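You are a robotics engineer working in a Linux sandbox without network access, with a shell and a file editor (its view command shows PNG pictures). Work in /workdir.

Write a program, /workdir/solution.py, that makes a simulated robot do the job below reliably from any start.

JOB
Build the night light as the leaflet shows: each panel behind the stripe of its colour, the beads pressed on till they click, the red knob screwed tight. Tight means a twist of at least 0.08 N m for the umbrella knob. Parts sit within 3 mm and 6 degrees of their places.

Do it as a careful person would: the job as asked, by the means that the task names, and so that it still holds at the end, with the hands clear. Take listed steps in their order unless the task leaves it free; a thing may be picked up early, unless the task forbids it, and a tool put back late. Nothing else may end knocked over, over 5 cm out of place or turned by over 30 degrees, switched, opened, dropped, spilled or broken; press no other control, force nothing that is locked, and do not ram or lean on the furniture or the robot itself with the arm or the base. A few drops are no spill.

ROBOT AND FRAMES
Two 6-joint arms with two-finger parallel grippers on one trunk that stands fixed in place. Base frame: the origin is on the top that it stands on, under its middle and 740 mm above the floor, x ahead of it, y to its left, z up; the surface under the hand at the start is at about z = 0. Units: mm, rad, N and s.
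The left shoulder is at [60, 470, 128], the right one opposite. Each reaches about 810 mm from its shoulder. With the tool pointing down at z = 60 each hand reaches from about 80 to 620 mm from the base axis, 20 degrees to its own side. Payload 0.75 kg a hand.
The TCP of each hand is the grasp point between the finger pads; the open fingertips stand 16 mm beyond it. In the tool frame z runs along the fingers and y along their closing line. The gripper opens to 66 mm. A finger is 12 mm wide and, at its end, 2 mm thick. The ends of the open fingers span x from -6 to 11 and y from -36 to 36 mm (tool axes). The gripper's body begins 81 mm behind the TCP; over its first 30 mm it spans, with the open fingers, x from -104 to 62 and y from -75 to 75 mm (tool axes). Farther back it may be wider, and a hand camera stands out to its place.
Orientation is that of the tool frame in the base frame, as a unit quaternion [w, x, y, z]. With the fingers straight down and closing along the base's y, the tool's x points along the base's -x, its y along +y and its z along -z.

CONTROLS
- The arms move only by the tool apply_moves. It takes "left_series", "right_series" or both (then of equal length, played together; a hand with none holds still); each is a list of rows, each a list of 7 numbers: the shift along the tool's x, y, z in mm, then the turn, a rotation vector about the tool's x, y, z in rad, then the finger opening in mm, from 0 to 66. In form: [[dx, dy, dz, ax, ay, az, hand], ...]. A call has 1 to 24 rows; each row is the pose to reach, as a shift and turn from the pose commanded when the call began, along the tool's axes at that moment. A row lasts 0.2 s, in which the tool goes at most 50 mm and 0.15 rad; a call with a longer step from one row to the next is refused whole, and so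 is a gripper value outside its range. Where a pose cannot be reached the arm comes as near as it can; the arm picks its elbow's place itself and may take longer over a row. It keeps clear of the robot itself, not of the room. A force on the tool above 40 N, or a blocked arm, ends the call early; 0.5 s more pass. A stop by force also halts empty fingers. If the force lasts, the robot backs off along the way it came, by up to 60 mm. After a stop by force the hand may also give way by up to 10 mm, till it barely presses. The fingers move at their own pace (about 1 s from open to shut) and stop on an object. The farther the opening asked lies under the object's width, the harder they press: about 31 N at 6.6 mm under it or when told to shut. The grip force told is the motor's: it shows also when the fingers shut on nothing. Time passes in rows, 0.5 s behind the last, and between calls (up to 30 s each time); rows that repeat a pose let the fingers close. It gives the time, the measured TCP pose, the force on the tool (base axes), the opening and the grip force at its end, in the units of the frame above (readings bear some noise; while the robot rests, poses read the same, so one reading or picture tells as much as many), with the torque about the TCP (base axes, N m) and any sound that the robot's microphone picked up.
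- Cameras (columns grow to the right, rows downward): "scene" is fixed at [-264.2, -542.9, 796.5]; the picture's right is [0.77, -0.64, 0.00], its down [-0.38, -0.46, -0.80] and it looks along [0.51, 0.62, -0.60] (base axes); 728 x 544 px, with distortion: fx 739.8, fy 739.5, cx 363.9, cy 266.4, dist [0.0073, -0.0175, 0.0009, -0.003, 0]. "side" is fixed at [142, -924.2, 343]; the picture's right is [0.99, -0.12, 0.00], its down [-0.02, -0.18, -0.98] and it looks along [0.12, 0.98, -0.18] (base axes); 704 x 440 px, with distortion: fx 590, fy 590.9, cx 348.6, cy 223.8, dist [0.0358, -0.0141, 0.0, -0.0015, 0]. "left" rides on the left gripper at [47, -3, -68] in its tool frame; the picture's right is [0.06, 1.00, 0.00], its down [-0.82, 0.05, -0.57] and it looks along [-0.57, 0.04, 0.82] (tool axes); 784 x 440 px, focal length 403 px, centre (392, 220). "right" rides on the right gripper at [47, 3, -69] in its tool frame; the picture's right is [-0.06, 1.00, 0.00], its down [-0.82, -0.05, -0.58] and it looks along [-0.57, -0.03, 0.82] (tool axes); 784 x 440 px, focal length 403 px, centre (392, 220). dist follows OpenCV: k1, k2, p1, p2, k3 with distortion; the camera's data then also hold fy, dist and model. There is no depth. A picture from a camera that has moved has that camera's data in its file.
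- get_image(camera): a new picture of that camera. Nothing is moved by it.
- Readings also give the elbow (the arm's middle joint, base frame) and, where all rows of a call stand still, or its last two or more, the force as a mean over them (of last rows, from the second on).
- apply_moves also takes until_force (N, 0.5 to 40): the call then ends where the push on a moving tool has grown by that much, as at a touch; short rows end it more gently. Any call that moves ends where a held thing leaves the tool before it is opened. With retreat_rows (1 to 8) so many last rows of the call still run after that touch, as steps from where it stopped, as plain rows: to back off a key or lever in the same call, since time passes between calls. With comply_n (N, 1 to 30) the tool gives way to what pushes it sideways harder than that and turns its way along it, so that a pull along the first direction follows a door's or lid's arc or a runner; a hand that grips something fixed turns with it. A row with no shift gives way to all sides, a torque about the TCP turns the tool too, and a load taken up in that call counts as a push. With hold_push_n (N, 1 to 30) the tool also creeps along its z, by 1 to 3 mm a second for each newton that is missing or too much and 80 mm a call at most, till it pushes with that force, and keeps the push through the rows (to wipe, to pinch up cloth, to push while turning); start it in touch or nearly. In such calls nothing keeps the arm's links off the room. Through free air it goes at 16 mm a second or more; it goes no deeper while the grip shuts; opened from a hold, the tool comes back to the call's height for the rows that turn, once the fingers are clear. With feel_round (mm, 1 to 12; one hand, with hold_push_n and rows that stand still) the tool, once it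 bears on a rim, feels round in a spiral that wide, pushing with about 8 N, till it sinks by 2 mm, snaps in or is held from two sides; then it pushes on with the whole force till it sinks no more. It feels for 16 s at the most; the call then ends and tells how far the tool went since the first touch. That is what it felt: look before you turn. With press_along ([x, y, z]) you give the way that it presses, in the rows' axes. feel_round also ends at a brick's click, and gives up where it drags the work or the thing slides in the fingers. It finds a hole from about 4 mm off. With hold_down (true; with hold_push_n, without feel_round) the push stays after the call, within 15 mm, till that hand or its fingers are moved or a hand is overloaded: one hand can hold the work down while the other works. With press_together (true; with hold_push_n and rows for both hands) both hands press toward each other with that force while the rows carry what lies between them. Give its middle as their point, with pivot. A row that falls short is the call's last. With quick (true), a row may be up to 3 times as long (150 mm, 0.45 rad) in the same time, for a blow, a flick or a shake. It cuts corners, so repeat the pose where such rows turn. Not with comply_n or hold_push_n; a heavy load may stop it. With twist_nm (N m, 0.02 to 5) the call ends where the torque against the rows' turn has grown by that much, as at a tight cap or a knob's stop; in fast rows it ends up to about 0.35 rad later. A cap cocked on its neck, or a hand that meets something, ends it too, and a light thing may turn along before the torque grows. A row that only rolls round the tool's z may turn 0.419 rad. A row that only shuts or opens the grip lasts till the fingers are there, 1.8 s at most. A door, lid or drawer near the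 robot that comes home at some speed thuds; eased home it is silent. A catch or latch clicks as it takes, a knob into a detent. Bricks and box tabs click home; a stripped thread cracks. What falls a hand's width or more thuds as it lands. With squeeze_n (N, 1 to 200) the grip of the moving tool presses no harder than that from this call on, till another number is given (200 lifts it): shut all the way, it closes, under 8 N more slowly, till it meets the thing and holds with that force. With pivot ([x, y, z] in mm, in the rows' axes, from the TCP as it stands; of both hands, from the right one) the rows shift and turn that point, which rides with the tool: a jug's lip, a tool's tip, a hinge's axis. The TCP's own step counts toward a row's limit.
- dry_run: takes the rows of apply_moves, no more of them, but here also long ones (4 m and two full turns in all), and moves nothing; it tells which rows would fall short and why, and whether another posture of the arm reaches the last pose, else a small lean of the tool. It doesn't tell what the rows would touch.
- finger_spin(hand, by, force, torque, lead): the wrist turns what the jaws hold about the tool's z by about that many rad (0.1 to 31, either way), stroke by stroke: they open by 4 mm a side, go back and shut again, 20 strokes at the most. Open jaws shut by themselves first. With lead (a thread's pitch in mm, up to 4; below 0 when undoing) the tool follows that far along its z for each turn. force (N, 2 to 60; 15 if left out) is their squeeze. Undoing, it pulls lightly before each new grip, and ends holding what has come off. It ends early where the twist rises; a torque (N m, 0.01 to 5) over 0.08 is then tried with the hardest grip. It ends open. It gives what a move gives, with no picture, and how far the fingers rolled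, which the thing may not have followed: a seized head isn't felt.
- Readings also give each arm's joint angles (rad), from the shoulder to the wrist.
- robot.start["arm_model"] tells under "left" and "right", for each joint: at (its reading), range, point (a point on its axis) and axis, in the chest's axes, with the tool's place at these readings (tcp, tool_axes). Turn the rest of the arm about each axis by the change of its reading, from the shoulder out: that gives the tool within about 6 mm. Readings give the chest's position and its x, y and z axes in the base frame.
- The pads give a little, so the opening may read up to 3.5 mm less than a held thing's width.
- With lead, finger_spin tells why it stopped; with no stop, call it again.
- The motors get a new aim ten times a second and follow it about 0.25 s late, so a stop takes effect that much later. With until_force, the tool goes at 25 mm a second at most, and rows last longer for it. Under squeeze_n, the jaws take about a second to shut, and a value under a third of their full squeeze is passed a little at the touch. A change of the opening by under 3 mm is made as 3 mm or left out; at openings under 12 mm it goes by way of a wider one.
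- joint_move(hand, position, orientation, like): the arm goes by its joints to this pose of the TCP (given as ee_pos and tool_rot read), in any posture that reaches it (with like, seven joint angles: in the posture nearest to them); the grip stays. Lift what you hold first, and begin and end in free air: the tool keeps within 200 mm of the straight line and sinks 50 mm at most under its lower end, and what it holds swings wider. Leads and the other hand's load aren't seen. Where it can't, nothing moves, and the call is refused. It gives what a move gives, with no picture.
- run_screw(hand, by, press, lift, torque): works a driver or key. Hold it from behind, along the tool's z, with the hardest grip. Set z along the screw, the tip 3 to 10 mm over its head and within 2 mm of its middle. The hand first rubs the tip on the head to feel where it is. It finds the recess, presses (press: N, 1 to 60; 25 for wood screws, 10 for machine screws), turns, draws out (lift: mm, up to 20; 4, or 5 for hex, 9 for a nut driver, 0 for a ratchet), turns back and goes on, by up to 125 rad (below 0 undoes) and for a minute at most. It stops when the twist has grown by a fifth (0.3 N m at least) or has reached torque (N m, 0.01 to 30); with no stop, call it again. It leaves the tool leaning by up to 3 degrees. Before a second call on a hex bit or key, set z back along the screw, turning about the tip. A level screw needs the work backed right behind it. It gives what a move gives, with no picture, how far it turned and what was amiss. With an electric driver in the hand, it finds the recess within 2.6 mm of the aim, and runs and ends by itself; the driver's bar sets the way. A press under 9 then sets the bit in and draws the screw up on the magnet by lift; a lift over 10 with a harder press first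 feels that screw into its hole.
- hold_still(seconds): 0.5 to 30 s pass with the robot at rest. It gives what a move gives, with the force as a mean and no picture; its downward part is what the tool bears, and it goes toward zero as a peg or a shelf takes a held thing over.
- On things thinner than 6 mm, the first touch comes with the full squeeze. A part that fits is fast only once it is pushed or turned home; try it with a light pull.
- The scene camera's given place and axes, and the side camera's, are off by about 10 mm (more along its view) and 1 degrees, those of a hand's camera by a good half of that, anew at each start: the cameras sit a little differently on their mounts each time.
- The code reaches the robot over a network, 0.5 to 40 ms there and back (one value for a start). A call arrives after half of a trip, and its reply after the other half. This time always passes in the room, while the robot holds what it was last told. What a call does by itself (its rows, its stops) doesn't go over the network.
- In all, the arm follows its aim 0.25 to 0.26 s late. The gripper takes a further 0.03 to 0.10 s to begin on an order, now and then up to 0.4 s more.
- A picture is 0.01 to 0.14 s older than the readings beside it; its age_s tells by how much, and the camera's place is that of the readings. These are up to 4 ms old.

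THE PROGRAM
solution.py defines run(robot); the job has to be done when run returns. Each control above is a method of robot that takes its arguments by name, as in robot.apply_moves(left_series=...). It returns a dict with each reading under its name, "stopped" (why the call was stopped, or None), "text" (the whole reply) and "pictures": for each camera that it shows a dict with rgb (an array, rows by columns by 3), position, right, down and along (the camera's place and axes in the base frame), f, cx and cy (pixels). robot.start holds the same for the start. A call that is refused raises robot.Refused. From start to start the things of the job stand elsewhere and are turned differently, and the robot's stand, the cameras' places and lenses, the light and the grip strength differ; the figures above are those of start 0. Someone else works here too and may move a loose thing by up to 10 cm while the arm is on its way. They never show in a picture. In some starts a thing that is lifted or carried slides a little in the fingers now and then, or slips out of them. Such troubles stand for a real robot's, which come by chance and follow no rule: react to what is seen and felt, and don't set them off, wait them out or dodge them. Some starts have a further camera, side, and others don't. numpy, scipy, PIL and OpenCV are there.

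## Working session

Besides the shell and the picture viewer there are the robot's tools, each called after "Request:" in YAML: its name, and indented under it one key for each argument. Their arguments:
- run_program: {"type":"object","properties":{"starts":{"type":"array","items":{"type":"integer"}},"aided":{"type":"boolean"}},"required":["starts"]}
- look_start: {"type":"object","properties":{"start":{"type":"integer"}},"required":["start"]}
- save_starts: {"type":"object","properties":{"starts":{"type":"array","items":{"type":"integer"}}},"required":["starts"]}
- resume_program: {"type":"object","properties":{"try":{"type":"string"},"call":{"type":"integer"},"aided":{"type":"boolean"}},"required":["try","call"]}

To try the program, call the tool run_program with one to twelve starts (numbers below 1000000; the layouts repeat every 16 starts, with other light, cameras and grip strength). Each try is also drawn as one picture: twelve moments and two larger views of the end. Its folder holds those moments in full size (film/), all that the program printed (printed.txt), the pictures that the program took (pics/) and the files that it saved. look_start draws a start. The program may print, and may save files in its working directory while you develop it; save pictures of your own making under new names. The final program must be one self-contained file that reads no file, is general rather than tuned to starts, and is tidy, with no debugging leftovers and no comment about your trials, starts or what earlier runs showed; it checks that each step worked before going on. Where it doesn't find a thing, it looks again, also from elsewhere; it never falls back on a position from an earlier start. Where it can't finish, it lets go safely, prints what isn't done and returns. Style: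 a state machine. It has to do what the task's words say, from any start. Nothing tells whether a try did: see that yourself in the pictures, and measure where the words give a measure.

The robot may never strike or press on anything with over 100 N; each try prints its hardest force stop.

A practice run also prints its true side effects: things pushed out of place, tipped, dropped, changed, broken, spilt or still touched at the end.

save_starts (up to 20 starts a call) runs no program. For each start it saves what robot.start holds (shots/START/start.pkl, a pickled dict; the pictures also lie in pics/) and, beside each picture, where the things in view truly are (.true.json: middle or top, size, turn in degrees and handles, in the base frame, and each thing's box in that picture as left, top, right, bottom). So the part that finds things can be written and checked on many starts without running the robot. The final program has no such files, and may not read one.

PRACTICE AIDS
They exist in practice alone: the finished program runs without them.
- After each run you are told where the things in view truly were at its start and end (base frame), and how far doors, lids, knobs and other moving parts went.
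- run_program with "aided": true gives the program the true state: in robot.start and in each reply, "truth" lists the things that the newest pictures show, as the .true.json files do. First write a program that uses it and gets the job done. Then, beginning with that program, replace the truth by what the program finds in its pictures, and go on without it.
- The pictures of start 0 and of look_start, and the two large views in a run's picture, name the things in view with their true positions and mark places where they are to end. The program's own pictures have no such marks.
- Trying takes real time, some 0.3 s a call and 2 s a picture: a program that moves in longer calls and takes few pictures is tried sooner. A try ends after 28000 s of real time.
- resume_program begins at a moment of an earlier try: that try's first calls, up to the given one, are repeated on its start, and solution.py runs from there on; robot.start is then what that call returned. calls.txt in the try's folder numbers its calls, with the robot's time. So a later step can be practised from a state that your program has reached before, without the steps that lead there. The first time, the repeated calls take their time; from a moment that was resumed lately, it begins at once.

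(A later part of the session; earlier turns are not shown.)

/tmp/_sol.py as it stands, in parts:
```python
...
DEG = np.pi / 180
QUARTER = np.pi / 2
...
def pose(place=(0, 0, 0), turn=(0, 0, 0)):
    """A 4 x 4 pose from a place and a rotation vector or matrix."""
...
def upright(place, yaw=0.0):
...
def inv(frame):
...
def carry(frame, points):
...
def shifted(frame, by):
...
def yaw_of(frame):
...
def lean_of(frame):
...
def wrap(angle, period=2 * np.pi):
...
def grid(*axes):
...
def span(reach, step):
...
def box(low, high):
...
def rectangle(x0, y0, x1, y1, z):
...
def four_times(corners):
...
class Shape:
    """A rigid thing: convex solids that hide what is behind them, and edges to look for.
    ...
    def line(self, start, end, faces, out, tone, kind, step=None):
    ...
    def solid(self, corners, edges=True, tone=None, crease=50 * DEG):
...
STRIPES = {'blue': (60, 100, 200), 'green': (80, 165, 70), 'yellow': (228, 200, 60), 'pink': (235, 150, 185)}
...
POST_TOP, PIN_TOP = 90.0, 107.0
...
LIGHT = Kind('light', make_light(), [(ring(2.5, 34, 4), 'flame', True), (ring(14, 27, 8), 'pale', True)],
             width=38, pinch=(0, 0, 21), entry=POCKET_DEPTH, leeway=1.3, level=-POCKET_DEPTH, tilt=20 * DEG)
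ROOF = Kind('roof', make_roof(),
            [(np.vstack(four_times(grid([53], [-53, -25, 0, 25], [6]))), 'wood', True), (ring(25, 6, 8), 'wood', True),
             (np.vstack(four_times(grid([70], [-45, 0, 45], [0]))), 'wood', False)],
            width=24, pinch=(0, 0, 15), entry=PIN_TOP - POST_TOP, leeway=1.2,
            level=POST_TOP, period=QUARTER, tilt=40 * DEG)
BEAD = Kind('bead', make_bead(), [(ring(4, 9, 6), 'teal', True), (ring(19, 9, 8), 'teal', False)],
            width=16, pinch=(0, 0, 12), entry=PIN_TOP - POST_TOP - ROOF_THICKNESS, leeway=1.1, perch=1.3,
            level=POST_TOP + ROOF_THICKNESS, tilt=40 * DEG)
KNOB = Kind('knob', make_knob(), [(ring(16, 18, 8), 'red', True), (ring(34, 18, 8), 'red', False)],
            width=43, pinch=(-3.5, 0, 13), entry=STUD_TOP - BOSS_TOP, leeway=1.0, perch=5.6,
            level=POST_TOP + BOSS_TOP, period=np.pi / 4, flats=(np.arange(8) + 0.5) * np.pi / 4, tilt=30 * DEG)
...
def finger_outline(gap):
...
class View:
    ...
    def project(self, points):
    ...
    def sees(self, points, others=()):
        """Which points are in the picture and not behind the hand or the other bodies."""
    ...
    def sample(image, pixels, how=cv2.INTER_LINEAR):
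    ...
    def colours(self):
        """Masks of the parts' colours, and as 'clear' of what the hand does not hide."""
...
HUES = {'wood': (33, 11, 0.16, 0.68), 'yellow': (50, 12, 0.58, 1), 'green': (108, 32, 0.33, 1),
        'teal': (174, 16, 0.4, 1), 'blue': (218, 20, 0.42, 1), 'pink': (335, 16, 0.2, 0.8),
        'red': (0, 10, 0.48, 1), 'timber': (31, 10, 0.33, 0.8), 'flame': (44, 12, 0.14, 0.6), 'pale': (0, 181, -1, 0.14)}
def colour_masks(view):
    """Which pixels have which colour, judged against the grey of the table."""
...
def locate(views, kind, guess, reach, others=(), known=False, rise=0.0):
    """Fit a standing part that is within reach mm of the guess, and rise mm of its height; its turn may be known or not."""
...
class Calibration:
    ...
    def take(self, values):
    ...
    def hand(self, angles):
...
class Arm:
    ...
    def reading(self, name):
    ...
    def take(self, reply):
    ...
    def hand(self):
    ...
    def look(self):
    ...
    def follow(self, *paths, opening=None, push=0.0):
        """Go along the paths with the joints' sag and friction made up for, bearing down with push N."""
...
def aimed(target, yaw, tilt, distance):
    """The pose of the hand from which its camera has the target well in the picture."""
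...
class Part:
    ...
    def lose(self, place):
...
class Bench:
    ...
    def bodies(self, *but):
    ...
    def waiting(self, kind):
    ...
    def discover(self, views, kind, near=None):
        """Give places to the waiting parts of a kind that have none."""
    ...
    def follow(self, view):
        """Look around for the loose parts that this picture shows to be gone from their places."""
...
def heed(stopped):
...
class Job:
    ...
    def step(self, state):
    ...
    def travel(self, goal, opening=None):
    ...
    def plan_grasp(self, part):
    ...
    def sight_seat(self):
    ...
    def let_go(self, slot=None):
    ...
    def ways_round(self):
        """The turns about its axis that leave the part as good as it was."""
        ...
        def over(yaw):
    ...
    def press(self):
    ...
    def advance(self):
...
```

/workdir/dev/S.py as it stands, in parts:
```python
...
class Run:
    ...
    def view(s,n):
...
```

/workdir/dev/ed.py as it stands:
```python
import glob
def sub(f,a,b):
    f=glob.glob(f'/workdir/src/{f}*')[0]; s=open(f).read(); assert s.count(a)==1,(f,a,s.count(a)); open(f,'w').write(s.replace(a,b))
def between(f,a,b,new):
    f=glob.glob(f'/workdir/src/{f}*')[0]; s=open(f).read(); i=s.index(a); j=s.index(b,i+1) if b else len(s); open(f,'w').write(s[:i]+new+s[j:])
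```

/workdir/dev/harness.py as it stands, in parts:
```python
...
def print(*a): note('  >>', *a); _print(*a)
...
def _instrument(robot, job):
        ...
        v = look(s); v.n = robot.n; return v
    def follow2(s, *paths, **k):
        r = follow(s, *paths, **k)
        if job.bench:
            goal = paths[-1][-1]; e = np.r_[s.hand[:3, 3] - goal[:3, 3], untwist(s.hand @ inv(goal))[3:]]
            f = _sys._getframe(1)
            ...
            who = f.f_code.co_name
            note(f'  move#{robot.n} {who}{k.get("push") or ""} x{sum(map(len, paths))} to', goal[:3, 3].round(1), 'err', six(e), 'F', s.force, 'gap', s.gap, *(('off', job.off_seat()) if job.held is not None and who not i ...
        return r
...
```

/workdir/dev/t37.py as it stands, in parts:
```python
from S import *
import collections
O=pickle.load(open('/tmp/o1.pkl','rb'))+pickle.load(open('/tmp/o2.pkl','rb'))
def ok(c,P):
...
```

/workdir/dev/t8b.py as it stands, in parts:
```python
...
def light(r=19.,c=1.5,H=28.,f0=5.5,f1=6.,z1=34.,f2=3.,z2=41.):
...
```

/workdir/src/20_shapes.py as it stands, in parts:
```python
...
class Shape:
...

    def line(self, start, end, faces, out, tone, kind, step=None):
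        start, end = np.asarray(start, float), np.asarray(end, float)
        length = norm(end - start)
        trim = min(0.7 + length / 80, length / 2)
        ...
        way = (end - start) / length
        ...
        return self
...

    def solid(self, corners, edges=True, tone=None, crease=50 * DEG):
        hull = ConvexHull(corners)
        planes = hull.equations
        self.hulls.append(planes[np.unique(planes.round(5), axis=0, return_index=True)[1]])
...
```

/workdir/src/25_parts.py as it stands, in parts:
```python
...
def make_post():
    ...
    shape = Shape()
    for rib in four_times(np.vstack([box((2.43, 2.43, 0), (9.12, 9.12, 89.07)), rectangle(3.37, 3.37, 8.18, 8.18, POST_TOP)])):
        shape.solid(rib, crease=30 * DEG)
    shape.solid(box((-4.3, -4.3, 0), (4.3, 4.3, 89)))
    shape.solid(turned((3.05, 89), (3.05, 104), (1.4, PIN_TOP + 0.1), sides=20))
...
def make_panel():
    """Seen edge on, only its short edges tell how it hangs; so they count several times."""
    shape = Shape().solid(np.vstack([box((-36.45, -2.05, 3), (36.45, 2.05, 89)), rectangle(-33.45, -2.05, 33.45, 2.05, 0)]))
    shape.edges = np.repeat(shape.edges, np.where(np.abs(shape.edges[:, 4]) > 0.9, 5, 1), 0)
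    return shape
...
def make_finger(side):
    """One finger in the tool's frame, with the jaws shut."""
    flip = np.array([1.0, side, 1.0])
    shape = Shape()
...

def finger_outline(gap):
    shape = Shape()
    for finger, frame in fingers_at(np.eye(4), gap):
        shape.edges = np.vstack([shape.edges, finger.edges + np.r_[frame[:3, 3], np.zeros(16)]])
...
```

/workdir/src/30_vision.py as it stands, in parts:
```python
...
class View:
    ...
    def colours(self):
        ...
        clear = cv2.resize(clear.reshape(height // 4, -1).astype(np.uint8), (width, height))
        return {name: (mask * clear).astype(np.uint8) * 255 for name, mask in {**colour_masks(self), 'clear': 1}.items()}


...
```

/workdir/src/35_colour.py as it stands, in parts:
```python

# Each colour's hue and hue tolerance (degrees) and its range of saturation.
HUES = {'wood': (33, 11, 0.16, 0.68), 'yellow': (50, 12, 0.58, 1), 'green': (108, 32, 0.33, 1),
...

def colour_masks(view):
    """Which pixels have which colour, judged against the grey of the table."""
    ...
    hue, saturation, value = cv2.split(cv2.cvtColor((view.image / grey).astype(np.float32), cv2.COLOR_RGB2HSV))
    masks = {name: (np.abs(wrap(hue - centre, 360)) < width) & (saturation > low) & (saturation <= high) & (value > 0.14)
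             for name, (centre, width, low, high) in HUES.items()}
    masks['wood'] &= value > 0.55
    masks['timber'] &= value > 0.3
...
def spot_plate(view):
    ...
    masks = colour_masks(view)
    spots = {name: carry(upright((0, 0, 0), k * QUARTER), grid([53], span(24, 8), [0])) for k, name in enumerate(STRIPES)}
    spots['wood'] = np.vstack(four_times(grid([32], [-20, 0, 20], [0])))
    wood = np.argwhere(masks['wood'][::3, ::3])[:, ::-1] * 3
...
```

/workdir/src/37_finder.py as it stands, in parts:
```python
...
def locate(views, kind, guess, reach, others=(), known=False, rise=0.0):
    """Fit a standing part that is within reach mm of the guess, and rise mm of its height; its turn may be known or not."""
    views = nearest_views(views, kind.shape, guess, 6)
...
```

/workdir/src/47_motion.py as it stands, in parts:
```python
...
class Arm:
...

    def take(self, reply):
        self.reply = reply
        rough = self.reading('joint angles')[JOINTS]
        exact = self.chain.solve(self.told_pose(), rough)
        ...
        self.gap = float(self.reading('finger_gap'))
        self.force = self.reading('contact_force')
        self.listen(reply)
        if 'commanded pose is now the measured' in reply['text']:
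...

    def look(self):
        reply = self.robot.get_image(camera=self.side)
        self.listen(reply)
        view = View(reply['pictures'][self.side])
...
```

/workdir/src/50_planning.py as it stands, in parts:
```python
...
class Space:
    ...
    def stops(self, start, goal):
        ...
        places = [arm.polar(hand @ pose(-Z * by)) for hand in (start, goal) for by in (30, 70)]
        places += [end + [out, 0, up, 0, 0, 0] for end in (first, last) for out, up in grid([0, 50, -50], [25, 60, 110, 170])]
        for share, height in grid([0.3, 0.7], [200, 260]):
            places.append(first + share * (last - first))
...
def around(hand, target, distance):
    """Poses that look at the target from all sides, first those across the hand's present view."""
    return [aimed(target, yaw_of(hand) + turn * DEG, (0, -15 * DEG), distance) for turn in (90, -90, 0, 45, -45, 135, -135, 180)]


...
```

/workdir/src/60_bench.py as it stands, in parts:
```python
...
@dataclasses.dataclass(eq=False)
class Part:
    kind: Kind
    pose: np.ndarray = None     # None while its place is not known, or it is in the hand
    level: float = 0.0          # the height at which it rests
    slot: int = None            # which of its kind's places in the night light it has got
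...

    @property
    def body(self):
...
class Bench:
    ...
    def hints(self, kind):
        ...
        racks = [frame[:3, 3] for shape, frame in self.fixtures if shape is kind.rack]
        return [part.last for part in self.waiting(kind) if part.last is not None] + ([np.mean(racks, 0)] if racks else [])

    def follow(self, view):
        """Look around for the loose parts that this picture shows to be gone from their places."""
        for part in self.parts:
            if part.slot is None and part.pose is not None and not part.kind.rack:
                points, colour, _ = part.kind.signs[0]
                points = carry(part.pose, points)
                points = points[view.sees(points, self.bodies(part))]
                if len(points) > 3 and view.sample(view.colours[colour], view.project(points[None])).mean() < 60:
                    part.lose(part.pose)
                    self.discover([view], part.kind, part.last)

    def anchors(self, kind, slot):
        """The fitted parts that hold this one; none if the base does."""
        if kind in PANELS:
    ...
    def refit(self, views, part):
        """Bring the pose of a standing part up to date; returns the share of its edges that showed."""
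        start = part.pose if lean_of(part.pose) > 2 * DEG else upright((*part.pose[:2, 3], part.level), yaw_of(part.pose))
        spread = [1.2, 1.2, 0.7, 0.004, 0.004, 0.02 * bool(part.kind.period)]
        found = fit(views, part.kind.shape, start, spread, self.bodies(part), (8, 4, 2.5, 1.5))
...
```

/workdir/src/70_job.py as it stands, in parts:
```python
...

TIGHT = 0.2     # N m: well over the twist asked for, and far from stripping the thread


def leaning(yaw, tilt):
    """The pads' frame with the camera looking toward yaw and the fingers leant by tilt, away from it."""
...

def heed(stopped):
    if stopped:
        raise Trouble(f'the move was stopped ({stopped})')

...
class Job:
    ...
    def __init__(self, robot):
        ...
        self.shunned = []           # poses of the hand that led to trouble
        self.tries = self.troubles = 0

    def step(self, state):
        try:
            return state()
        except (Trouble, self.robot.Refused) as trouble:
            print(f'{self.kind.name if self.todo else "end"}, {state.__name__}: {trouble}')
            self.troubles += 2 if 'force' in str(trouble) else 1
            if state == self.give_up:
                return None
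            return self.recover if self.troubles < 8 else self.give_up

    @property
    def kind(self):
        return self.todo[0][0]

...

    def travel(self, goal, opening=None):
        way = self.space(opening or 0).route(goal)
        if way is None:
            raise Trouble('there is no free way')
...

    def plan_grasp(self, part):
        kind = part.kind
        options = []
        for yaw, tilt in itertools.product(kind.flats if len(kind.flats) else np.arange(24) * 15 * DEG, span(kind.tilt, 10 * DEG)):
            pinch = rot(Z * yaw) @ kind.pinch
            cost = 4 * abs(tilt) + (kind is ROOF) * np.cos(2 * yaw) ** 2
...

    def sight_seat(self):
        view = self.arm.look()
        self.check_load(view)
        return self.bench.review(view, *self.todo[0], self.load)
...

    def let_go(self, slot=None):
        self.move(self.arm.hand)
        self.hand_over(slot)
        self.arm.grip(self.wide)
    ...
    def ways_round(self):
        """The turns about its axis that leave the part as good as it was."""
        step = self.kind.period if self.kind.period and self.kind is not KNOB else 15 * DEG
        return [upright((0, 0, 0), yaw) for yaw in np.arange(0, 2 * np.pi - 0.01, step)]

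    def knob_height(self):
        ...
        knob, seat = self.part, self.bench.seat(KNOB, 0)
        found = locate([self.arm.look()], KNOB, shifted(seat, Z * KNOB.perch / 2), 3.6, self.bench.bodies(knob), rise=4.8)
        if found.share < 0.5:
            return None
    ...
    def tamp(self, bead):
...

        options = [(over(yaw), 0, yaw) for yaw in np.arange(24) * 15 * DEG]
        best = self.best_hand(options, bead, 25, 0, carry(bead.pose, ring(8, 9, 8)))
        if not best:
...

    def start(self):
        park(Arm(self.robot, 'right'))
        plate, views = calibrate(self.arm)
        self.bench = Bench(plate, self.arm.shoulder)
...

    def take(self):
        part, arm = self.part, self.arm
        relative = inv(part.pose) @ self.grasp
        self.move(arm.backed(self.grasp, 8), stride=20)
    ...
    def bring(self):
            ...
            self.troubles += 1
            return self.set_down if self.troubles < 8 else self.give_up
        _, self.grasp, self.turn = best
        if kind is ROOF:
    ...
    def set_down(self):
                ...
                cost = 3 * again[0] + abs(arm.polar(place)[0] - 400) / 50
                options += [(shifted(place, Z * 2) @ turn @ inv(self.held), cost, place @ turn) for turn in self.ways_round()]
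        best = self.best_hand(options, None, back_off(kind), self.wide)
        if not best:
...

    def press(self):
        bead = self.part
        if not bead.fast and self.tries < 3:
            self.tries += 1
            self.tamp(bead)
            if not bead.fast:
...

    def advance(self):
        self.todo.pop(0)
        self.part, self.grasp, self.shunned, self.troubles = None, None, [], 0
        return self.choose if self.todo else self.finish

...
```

```bash
cd /workdir/dev && python3 - <<'EOF'
from ed import *
sub('10','import collections\n','''"""Builds the night light with the left arm: light, posts, panels, roof, beads and knob, in the leaflet's order.

The arm's readings are some degrees off, so the program first calibrates arm and hand camera on views of the
night light's base. Parts are then found by colour and placed by fitting their edges in the hand camera's
pictures: on the table, between the fingers, and in their seats. The state machine is the class Job, at the end.
Lengths are in mm and angles in rad; a pose is a 4 x 4 matrix in the base frame unless said otherwise.
"""
import collections
''')
sub('20','''    def line(self, start, end, faces, out, tone, kind, step=None):
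''','''    def line(self, start, end, faces, out, tone, kind, step=None):
        """Add samples along a straight edge."""
''')
sub('20','''    def solid(self, corners, edges=True, tone=None, crease=50 * DEG):
''','''    def solid(self, corners, edges=True, tone=None, crease=50 * DEG):
        """Add the convex solid with these corners."""
''')
sub('25','''    for rib in four_times(np.vstack([box((2.43, 2.43, 0), (9.12, 9.12, 89.07)), rectangle(3.37, 3.37, 8.18, 8.18, POST_TOP)])):
        shape.solid(rib, crease=30 * DEG)
''','''    rib = np.vstack([box((2.43, 2.43, 0), (9.12, 9.12, 89.07)), rectangle(3.37, 3.37, 8.18, 8.18, POST_TOP)])
    for corners in four_times(rib):
        shape.solid(corners, crease=30 * DEG)
''')
sub('25','''    shape = Shape().solid(np.vstack([box((-36.45, -2.05, 3), (36.45, 2.05, 89)), rectangle(-33.45, -2.05, 33.45, 2.05, 0)]))
''','''    foot = rectangle(-33.45, -2.05, 33.45, 2.05, 0)
    shape = Shape().solid(np.vstack([box((-36.45, -2.05, 3), (36.45, 2.05, 89)), foot]))
''')
sub('25','''    """One finger in the tool's frame, with the jaws shut."""
''','''    """One finger in the tool's frame, with the jaws shut."""
''')
sub('25','''def finger_outline(gap):
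''','''def finger_outline(gap):
    """The edges of both fingers that the hand's camera sees."""
''')
sub('30','''        return {name: (mask * clear).astype(np.uint8) * 255 for name, mask in {**colour_masks(self), 'clear': 1}.items()}
''','''        masks = {**colour_masks(self), 'clear': 1}
        return {name: (mask * clear).astype(np.uint8) * 255 for name, mask in masks.items()}
''')
between('35',"HUES = ",'def colour_masks',"""HUES = {'wood': (33, 11, 0.16, 0.68), 'timber': (31, 10, 0.33, 0.8), 'flame': (44, 12, 0.14, 0.6),
        'yellow': (50, 12, 0.58, 1), 'green': (108, 32, 0.33, 1), 'teal': (174, 16, 0.4, 1), 'blue': (218, 20, 0.42, 1),
        'pink': (335, 16, 0.2, 0.8), 'red': (0, 10, 0.48, 1), 'pale': (0, 181, -1, 0.14)}


""")
sub('35','''    masks = {name: (np.abs(wrap(hue - centre, 360)) < width) & (saturation > low) & (saturation <= high) & (value > 0.14)
             for name, (centre, width, low, high) in HUES.items()}
''','''    masks = {name: (np.abs(wrap(hue - centre, 360)) < width) & (low < saturation) & (saturation <= high)
             & (value > 0.14) for name, (centre, width, low, high) in HUES.items()}
''')
sub('35','''    spots = {name: carry(upright((0, 0, 0), k * QUARTER), grid([53], span(24, 8), [0])) for k, name in enumerate(STRIPES)}
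''','''    spots = dict(zip(STRIPES, four_times(grid([53], span(24, 8), [0]))))
''')
sub('35','''# Each colour's hue''','''# ------------------------------------------------------------ finding things

# Each colour's hue''')
sub('37','''"""Fit a standing part that is within reach mm of the guess, and rise mm of its height; its turn may be known or not."""''',
 '''"""Fit a standing part within reach mm of the guess, and rise mm of its height; its turn may be known or not."""''')
sub('47','''        self.force = self.reading('contact_force')
''','')
sub('47','''    def take(self, reply):
''','''    def take(self, reply):
        """Note the readings of a reply."""
''')
sub('47','''    def look(self):
''','''    def look(self):
        """A picture of the hand's camera, placed where it truly was."""
''')
sub('50','''        places += [end + [out, 0, up, 0, 0, 0] for end in (first, last) for out, up in grid([0, 50, -50], [25, 60, 110, 170])]
''','''        for end in (first, last):
            places += [end + [out, 0, up, 0, 0, 0] for out, up in grid([0, 50, -50], [25, 60, 110, 170])]
''')
sub('50','''    return [aimed(target, yaw_of(hand) + turn * DEG, (0, -15 * DEG), distance) for turn in (90, -90, 0, 45, -45, 135, -135, 180)]
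''','''    turns = np.array([90, -90, 0, 45, -45, 135, -135, 180]) * DEG
    return [aimed(target, yaw_of(hand) + turn, (0, -15 * DEG), distance) for turn in turns]
''')
sub('60','''        return [part.last for part in self.waiting(kind) if part.last is not None] + ([np.mean(racks, 0)] if racks else [])
''','''        lasts = [part.last for part in self.waiting(kind) if part.last is not None]
        return lasts + [np.mean(racks, 0)] if racks else lasts
''')
sub('60','''        start = part.pose if lean_of(part.pose) > 2 * DEG else upright((*part.pose[:2, 3], part.level), yaw_of(part.pose))
''','''        leans = lean_of(part.pose) > 2 * DEG
        start = part.pose if leans else upright((*part.pose[:2, 3], part.level), yaw_of(part.pose))
''')
between('60','    def follow','    def anchors','''    def follow(self, view):
        """Note which loose parts this picture shows to be gone from their places, and which lost ones it shows."""
        for part in self.parts:
            if part.slot is None and part.pose is not None and not part.kind.rack:
                points, colour, _ = part.kind.signs[0]
                points = carry(part.pose, points)
                points = points[view.sees(points, self.bodies(part))]
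                if len(points) > 3 and view.sample(view.colours[colour], view.project(points[None])).mean() < 60:
                    part.lose(part.pose)
        for kind in (LIGHT, ROOF, KNOB, BEAD):
            self.discover([view], kind, view.hand[:3, 3])

''')
sub('60','''class Part:
''','''class Part:
    """One of the things that go into the night light."""

''')
sub('70','''        for yaw, tilt in itertools.product(kind.flats if len(kind.flats) else np.arange(24) * 15 * DEG, span(kind.tilt, 10 * DEG)):
''','''        for yaw, tilt in itertools.product(kind.flats if len(kind.flats) else ALL_ROUND, span(kind.tilt, 10 * DEG)):
''')
sub('70','''        options = [(over(yaw), 0, yaw) for yaw in np.arange(24) * 15 * DEG]
''','''        options = [(over(yaw), 0, yaw) for yaw in ALL_ROUND]
''')
sub('70','''        step = self.kind.period if self.kind.period and self.kind is not KNOB else 15 * DEG
        return [upright((0, 0, 0), yaw) for yaw in np.arange(0, 2 * np.pi - 0.01, step)]
''','''        free = self.kind is KNOB or not self.kind.period
        yaws = ALL_ROUND if free else np.arange(0, 2 * np.pi - 0.01, self.kind.period)
        return [upright((0, 0, 0), yaw) for yaw in yaws]
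''')
sub('70','''far from stripping the thread
''','''far from stripping the thread
ALL_ROUND = np.arange(24) * 15 * DEG
MOST_TROUBLES, MOST_STEPS = 10, 100     # with one part, before the job is given up
''')
sub('70','''        found = locate([self.arm.look()], KNOB, shifted(seat, Z * KNOB.perch / 2), 3.6, self.bench.bodies(knob), rise=4.8)
''','''        halfway = shifted(seat, Z * KNOB.perch / 2)
        found = locate([self.arm.look()], KNOB, halfway, 3.6, self.bench.bodies(knob), rise=4.8)
''')
sub('70','''                options += [(shifted(place, Z * 2) @ turn @ inv(self.held), cost, place @ turn) for turn in self.ways_round()]
''','''                stands = [place @ turn for turn in self.ways_round()]
                options += [(shifted(stand, Z * 2) @ inv(self.held), cost, stand) for stand in stands]
''')
sub('70','''        self.tries = self.troubles = 0
''','''        self.tries = self.troubles = self.steps = 0
''')
between('70','    def step(self','    @property','''    def step(self, state):
        """Run a state and return the next: recover after a trouble, give up after too many."""
        self.steps += 1
        try:
            after = state()
        except (Trouble, self.robot.Refused, np.linalg.LinAlgError, cv2.error) as trouble:
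            print(f'{self.kind.name if self.todo else "end"}, {state.__name__}: {trouble}')
            self.troubles += 2 if 'force' in str(trouble) else 1
            after = None if state == self.give_up else self.recover
        spent = self.troubles >= MOST_TROUBLES or self.steps >= MOST_STEPS
        return self.give_up if after and spent and after != self.advance else after

''')
sub('70','''            return self.set_down if self.troubles < 8 else self.give_up
''','''            return self.set_down
''')
sub('70','''        self.part, self.grasp, self.shunned, self.troubles = None, None, [], 0
''','''        self.part, self.grasp, self.shunned = None, None, []
        self.troubles = self.steps = 0
''')
sub('70','''    def advance(self):
''','''    def advance(self):
        """Go on to the leaflet's next part."""
''')
sub('70','''    def plan_grasp(self, part):
''','''    def plan_grasp(self, part):
        """The best way to take a part as (cost, pose of the hand, part); None if there is none."""
''')
sub('70','''    def start(self):
''','''    def start(self):
        """Calibrate the arm on the base, and look the table over."""
''')
sub('70','''    def take(self):
''','''    def take(self):
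        """Put the fingers round the part, shut them, lift it and see that it came along."""
''')
sub('70','''    def press(self):
        bead = self.part
''','''    def press(self):
        """Press a bead that sits on its pin, unless it has clicked already."""
        bead = self.part
        bead.fast = bead.fast or 'snap' in self.arm.sounds
''')
sub('70','''    def let_go(self, slot=None):
''','''    def let_go(self, slot=None):
        """Ease off, open the fingers and draw them back."""
''')
sub('70','''    def sight_seat(self):
''','''    def sight_seat(self):
        """Look at the part in the fingers and at its seat; tells whether the seat showed."""
''')
sub('70','''    def travel(self, goal, opening=None):
''','''    def travel(self, goal, opening=None):
        """Go to a pose by a way that keeps clear of all that is known."""
''')
sub('70','''def heed(stopped):
''','''def heed(stopped):
    """Treat a stopped move as a trouble."""
''')
EOF
sed -i "s/'F', s.force/'F', s.reading('contact_force')/; s/job.__dict__.setdefault(\"shunned\", \[\])/job.__dict__.setdefault('shunned', []); job.__dict__.setdefault('steps', 0)/" harness.py
cd .. && awk 'length>120{print FILENAME":"FNR": "length}' src/*; grep -n "^# ---" src/* | awk '{print length($0), $0}' | cut -c1-140
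```

```text
97 src/10_geometry.py:22:# ---------------------------------------------------------------- geometry
94 src/20_shapes.py:3:# ------------------------------------------------------------------ shapes
93 src/25_parts.py:3:# ------------------------------------------------------------------- parts
94 src/30_vision.py:3:# ------------------------------------------------------------------ vision
96 src/35_colour.py:3:# ------------------------------------------------------------ finding things
91 src/40_arm.py:3:# --------------------------------------------------------------------- arm
96 src/50_planning.py:3:# ---------------------------------------------------------------- planning
93 src/55_setup.py:3:# ------------------------------------------------------------------- setup
93 src/60_bench.py:3:# ------------------------------------------------------------------- bench
91 src/70_job.py:3:# --------------------------------------------------------------------- job
```

```bash
cd /workdir/dev && export OMP_NUM_THREADS=1 OPENBLAS_NUM_THREADS=1; (python3 mock.py 0 & python3 mock.py 7:1; wait) 2>&1 | tail -20 | cut -c1-300; cd .. && python3 dev/build.py dev; cat > dev/sum.sh <<'EOF'
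#!/bin/bash
for r in /workdir/runs/$1*; do echo $(basename $r) $(grep -E "^== " $r/trace.txt | awk '{if(p=="approach"&&$5!="take"||p=="insert"&&$5=="line_up"||$5=="seek"||$5=="set_down"||p=="press"&&$5=="inspect")printf "%s:%s:%s>%s ",$2,$6,p,$5; if($5=="screw")n++; p=$5}END{print "spins",n}'); done
EOF
chmod +x dev/sum.sh; dev/sum.sh 024
```

```text
7 1 rows 920 46s []
0 0 rows 930 48s ['no peek', 'set_down knob']
2046 lines
024_start46 172:blue:choose>seek 488:knob:bring>set_down spins 4
024_start47 486:knob:choose>seek 520:knob:insert>line_up 528:knob:insert>line_up spins 4
024_start51 spins 4
024_start52 341:roof:approach>choose 341:roof:choose>seek 526:knob:choose>seek 564:knob:insert>line_up spins 4
024_start53 spins 3
024_start54 313:roof:approach>choose spins 3
024_start55 459:bead:choose>seek spins 4
024_start56 447:bead:approach>choose spins 4
024_start57 314:roof:choose>seek spins 3
024_start58 442:bead:approach>choose 514:bead:choose>seek spins 5
024_start59 436:bead:insert>line_up spins 3
024_start60 spins 3
```

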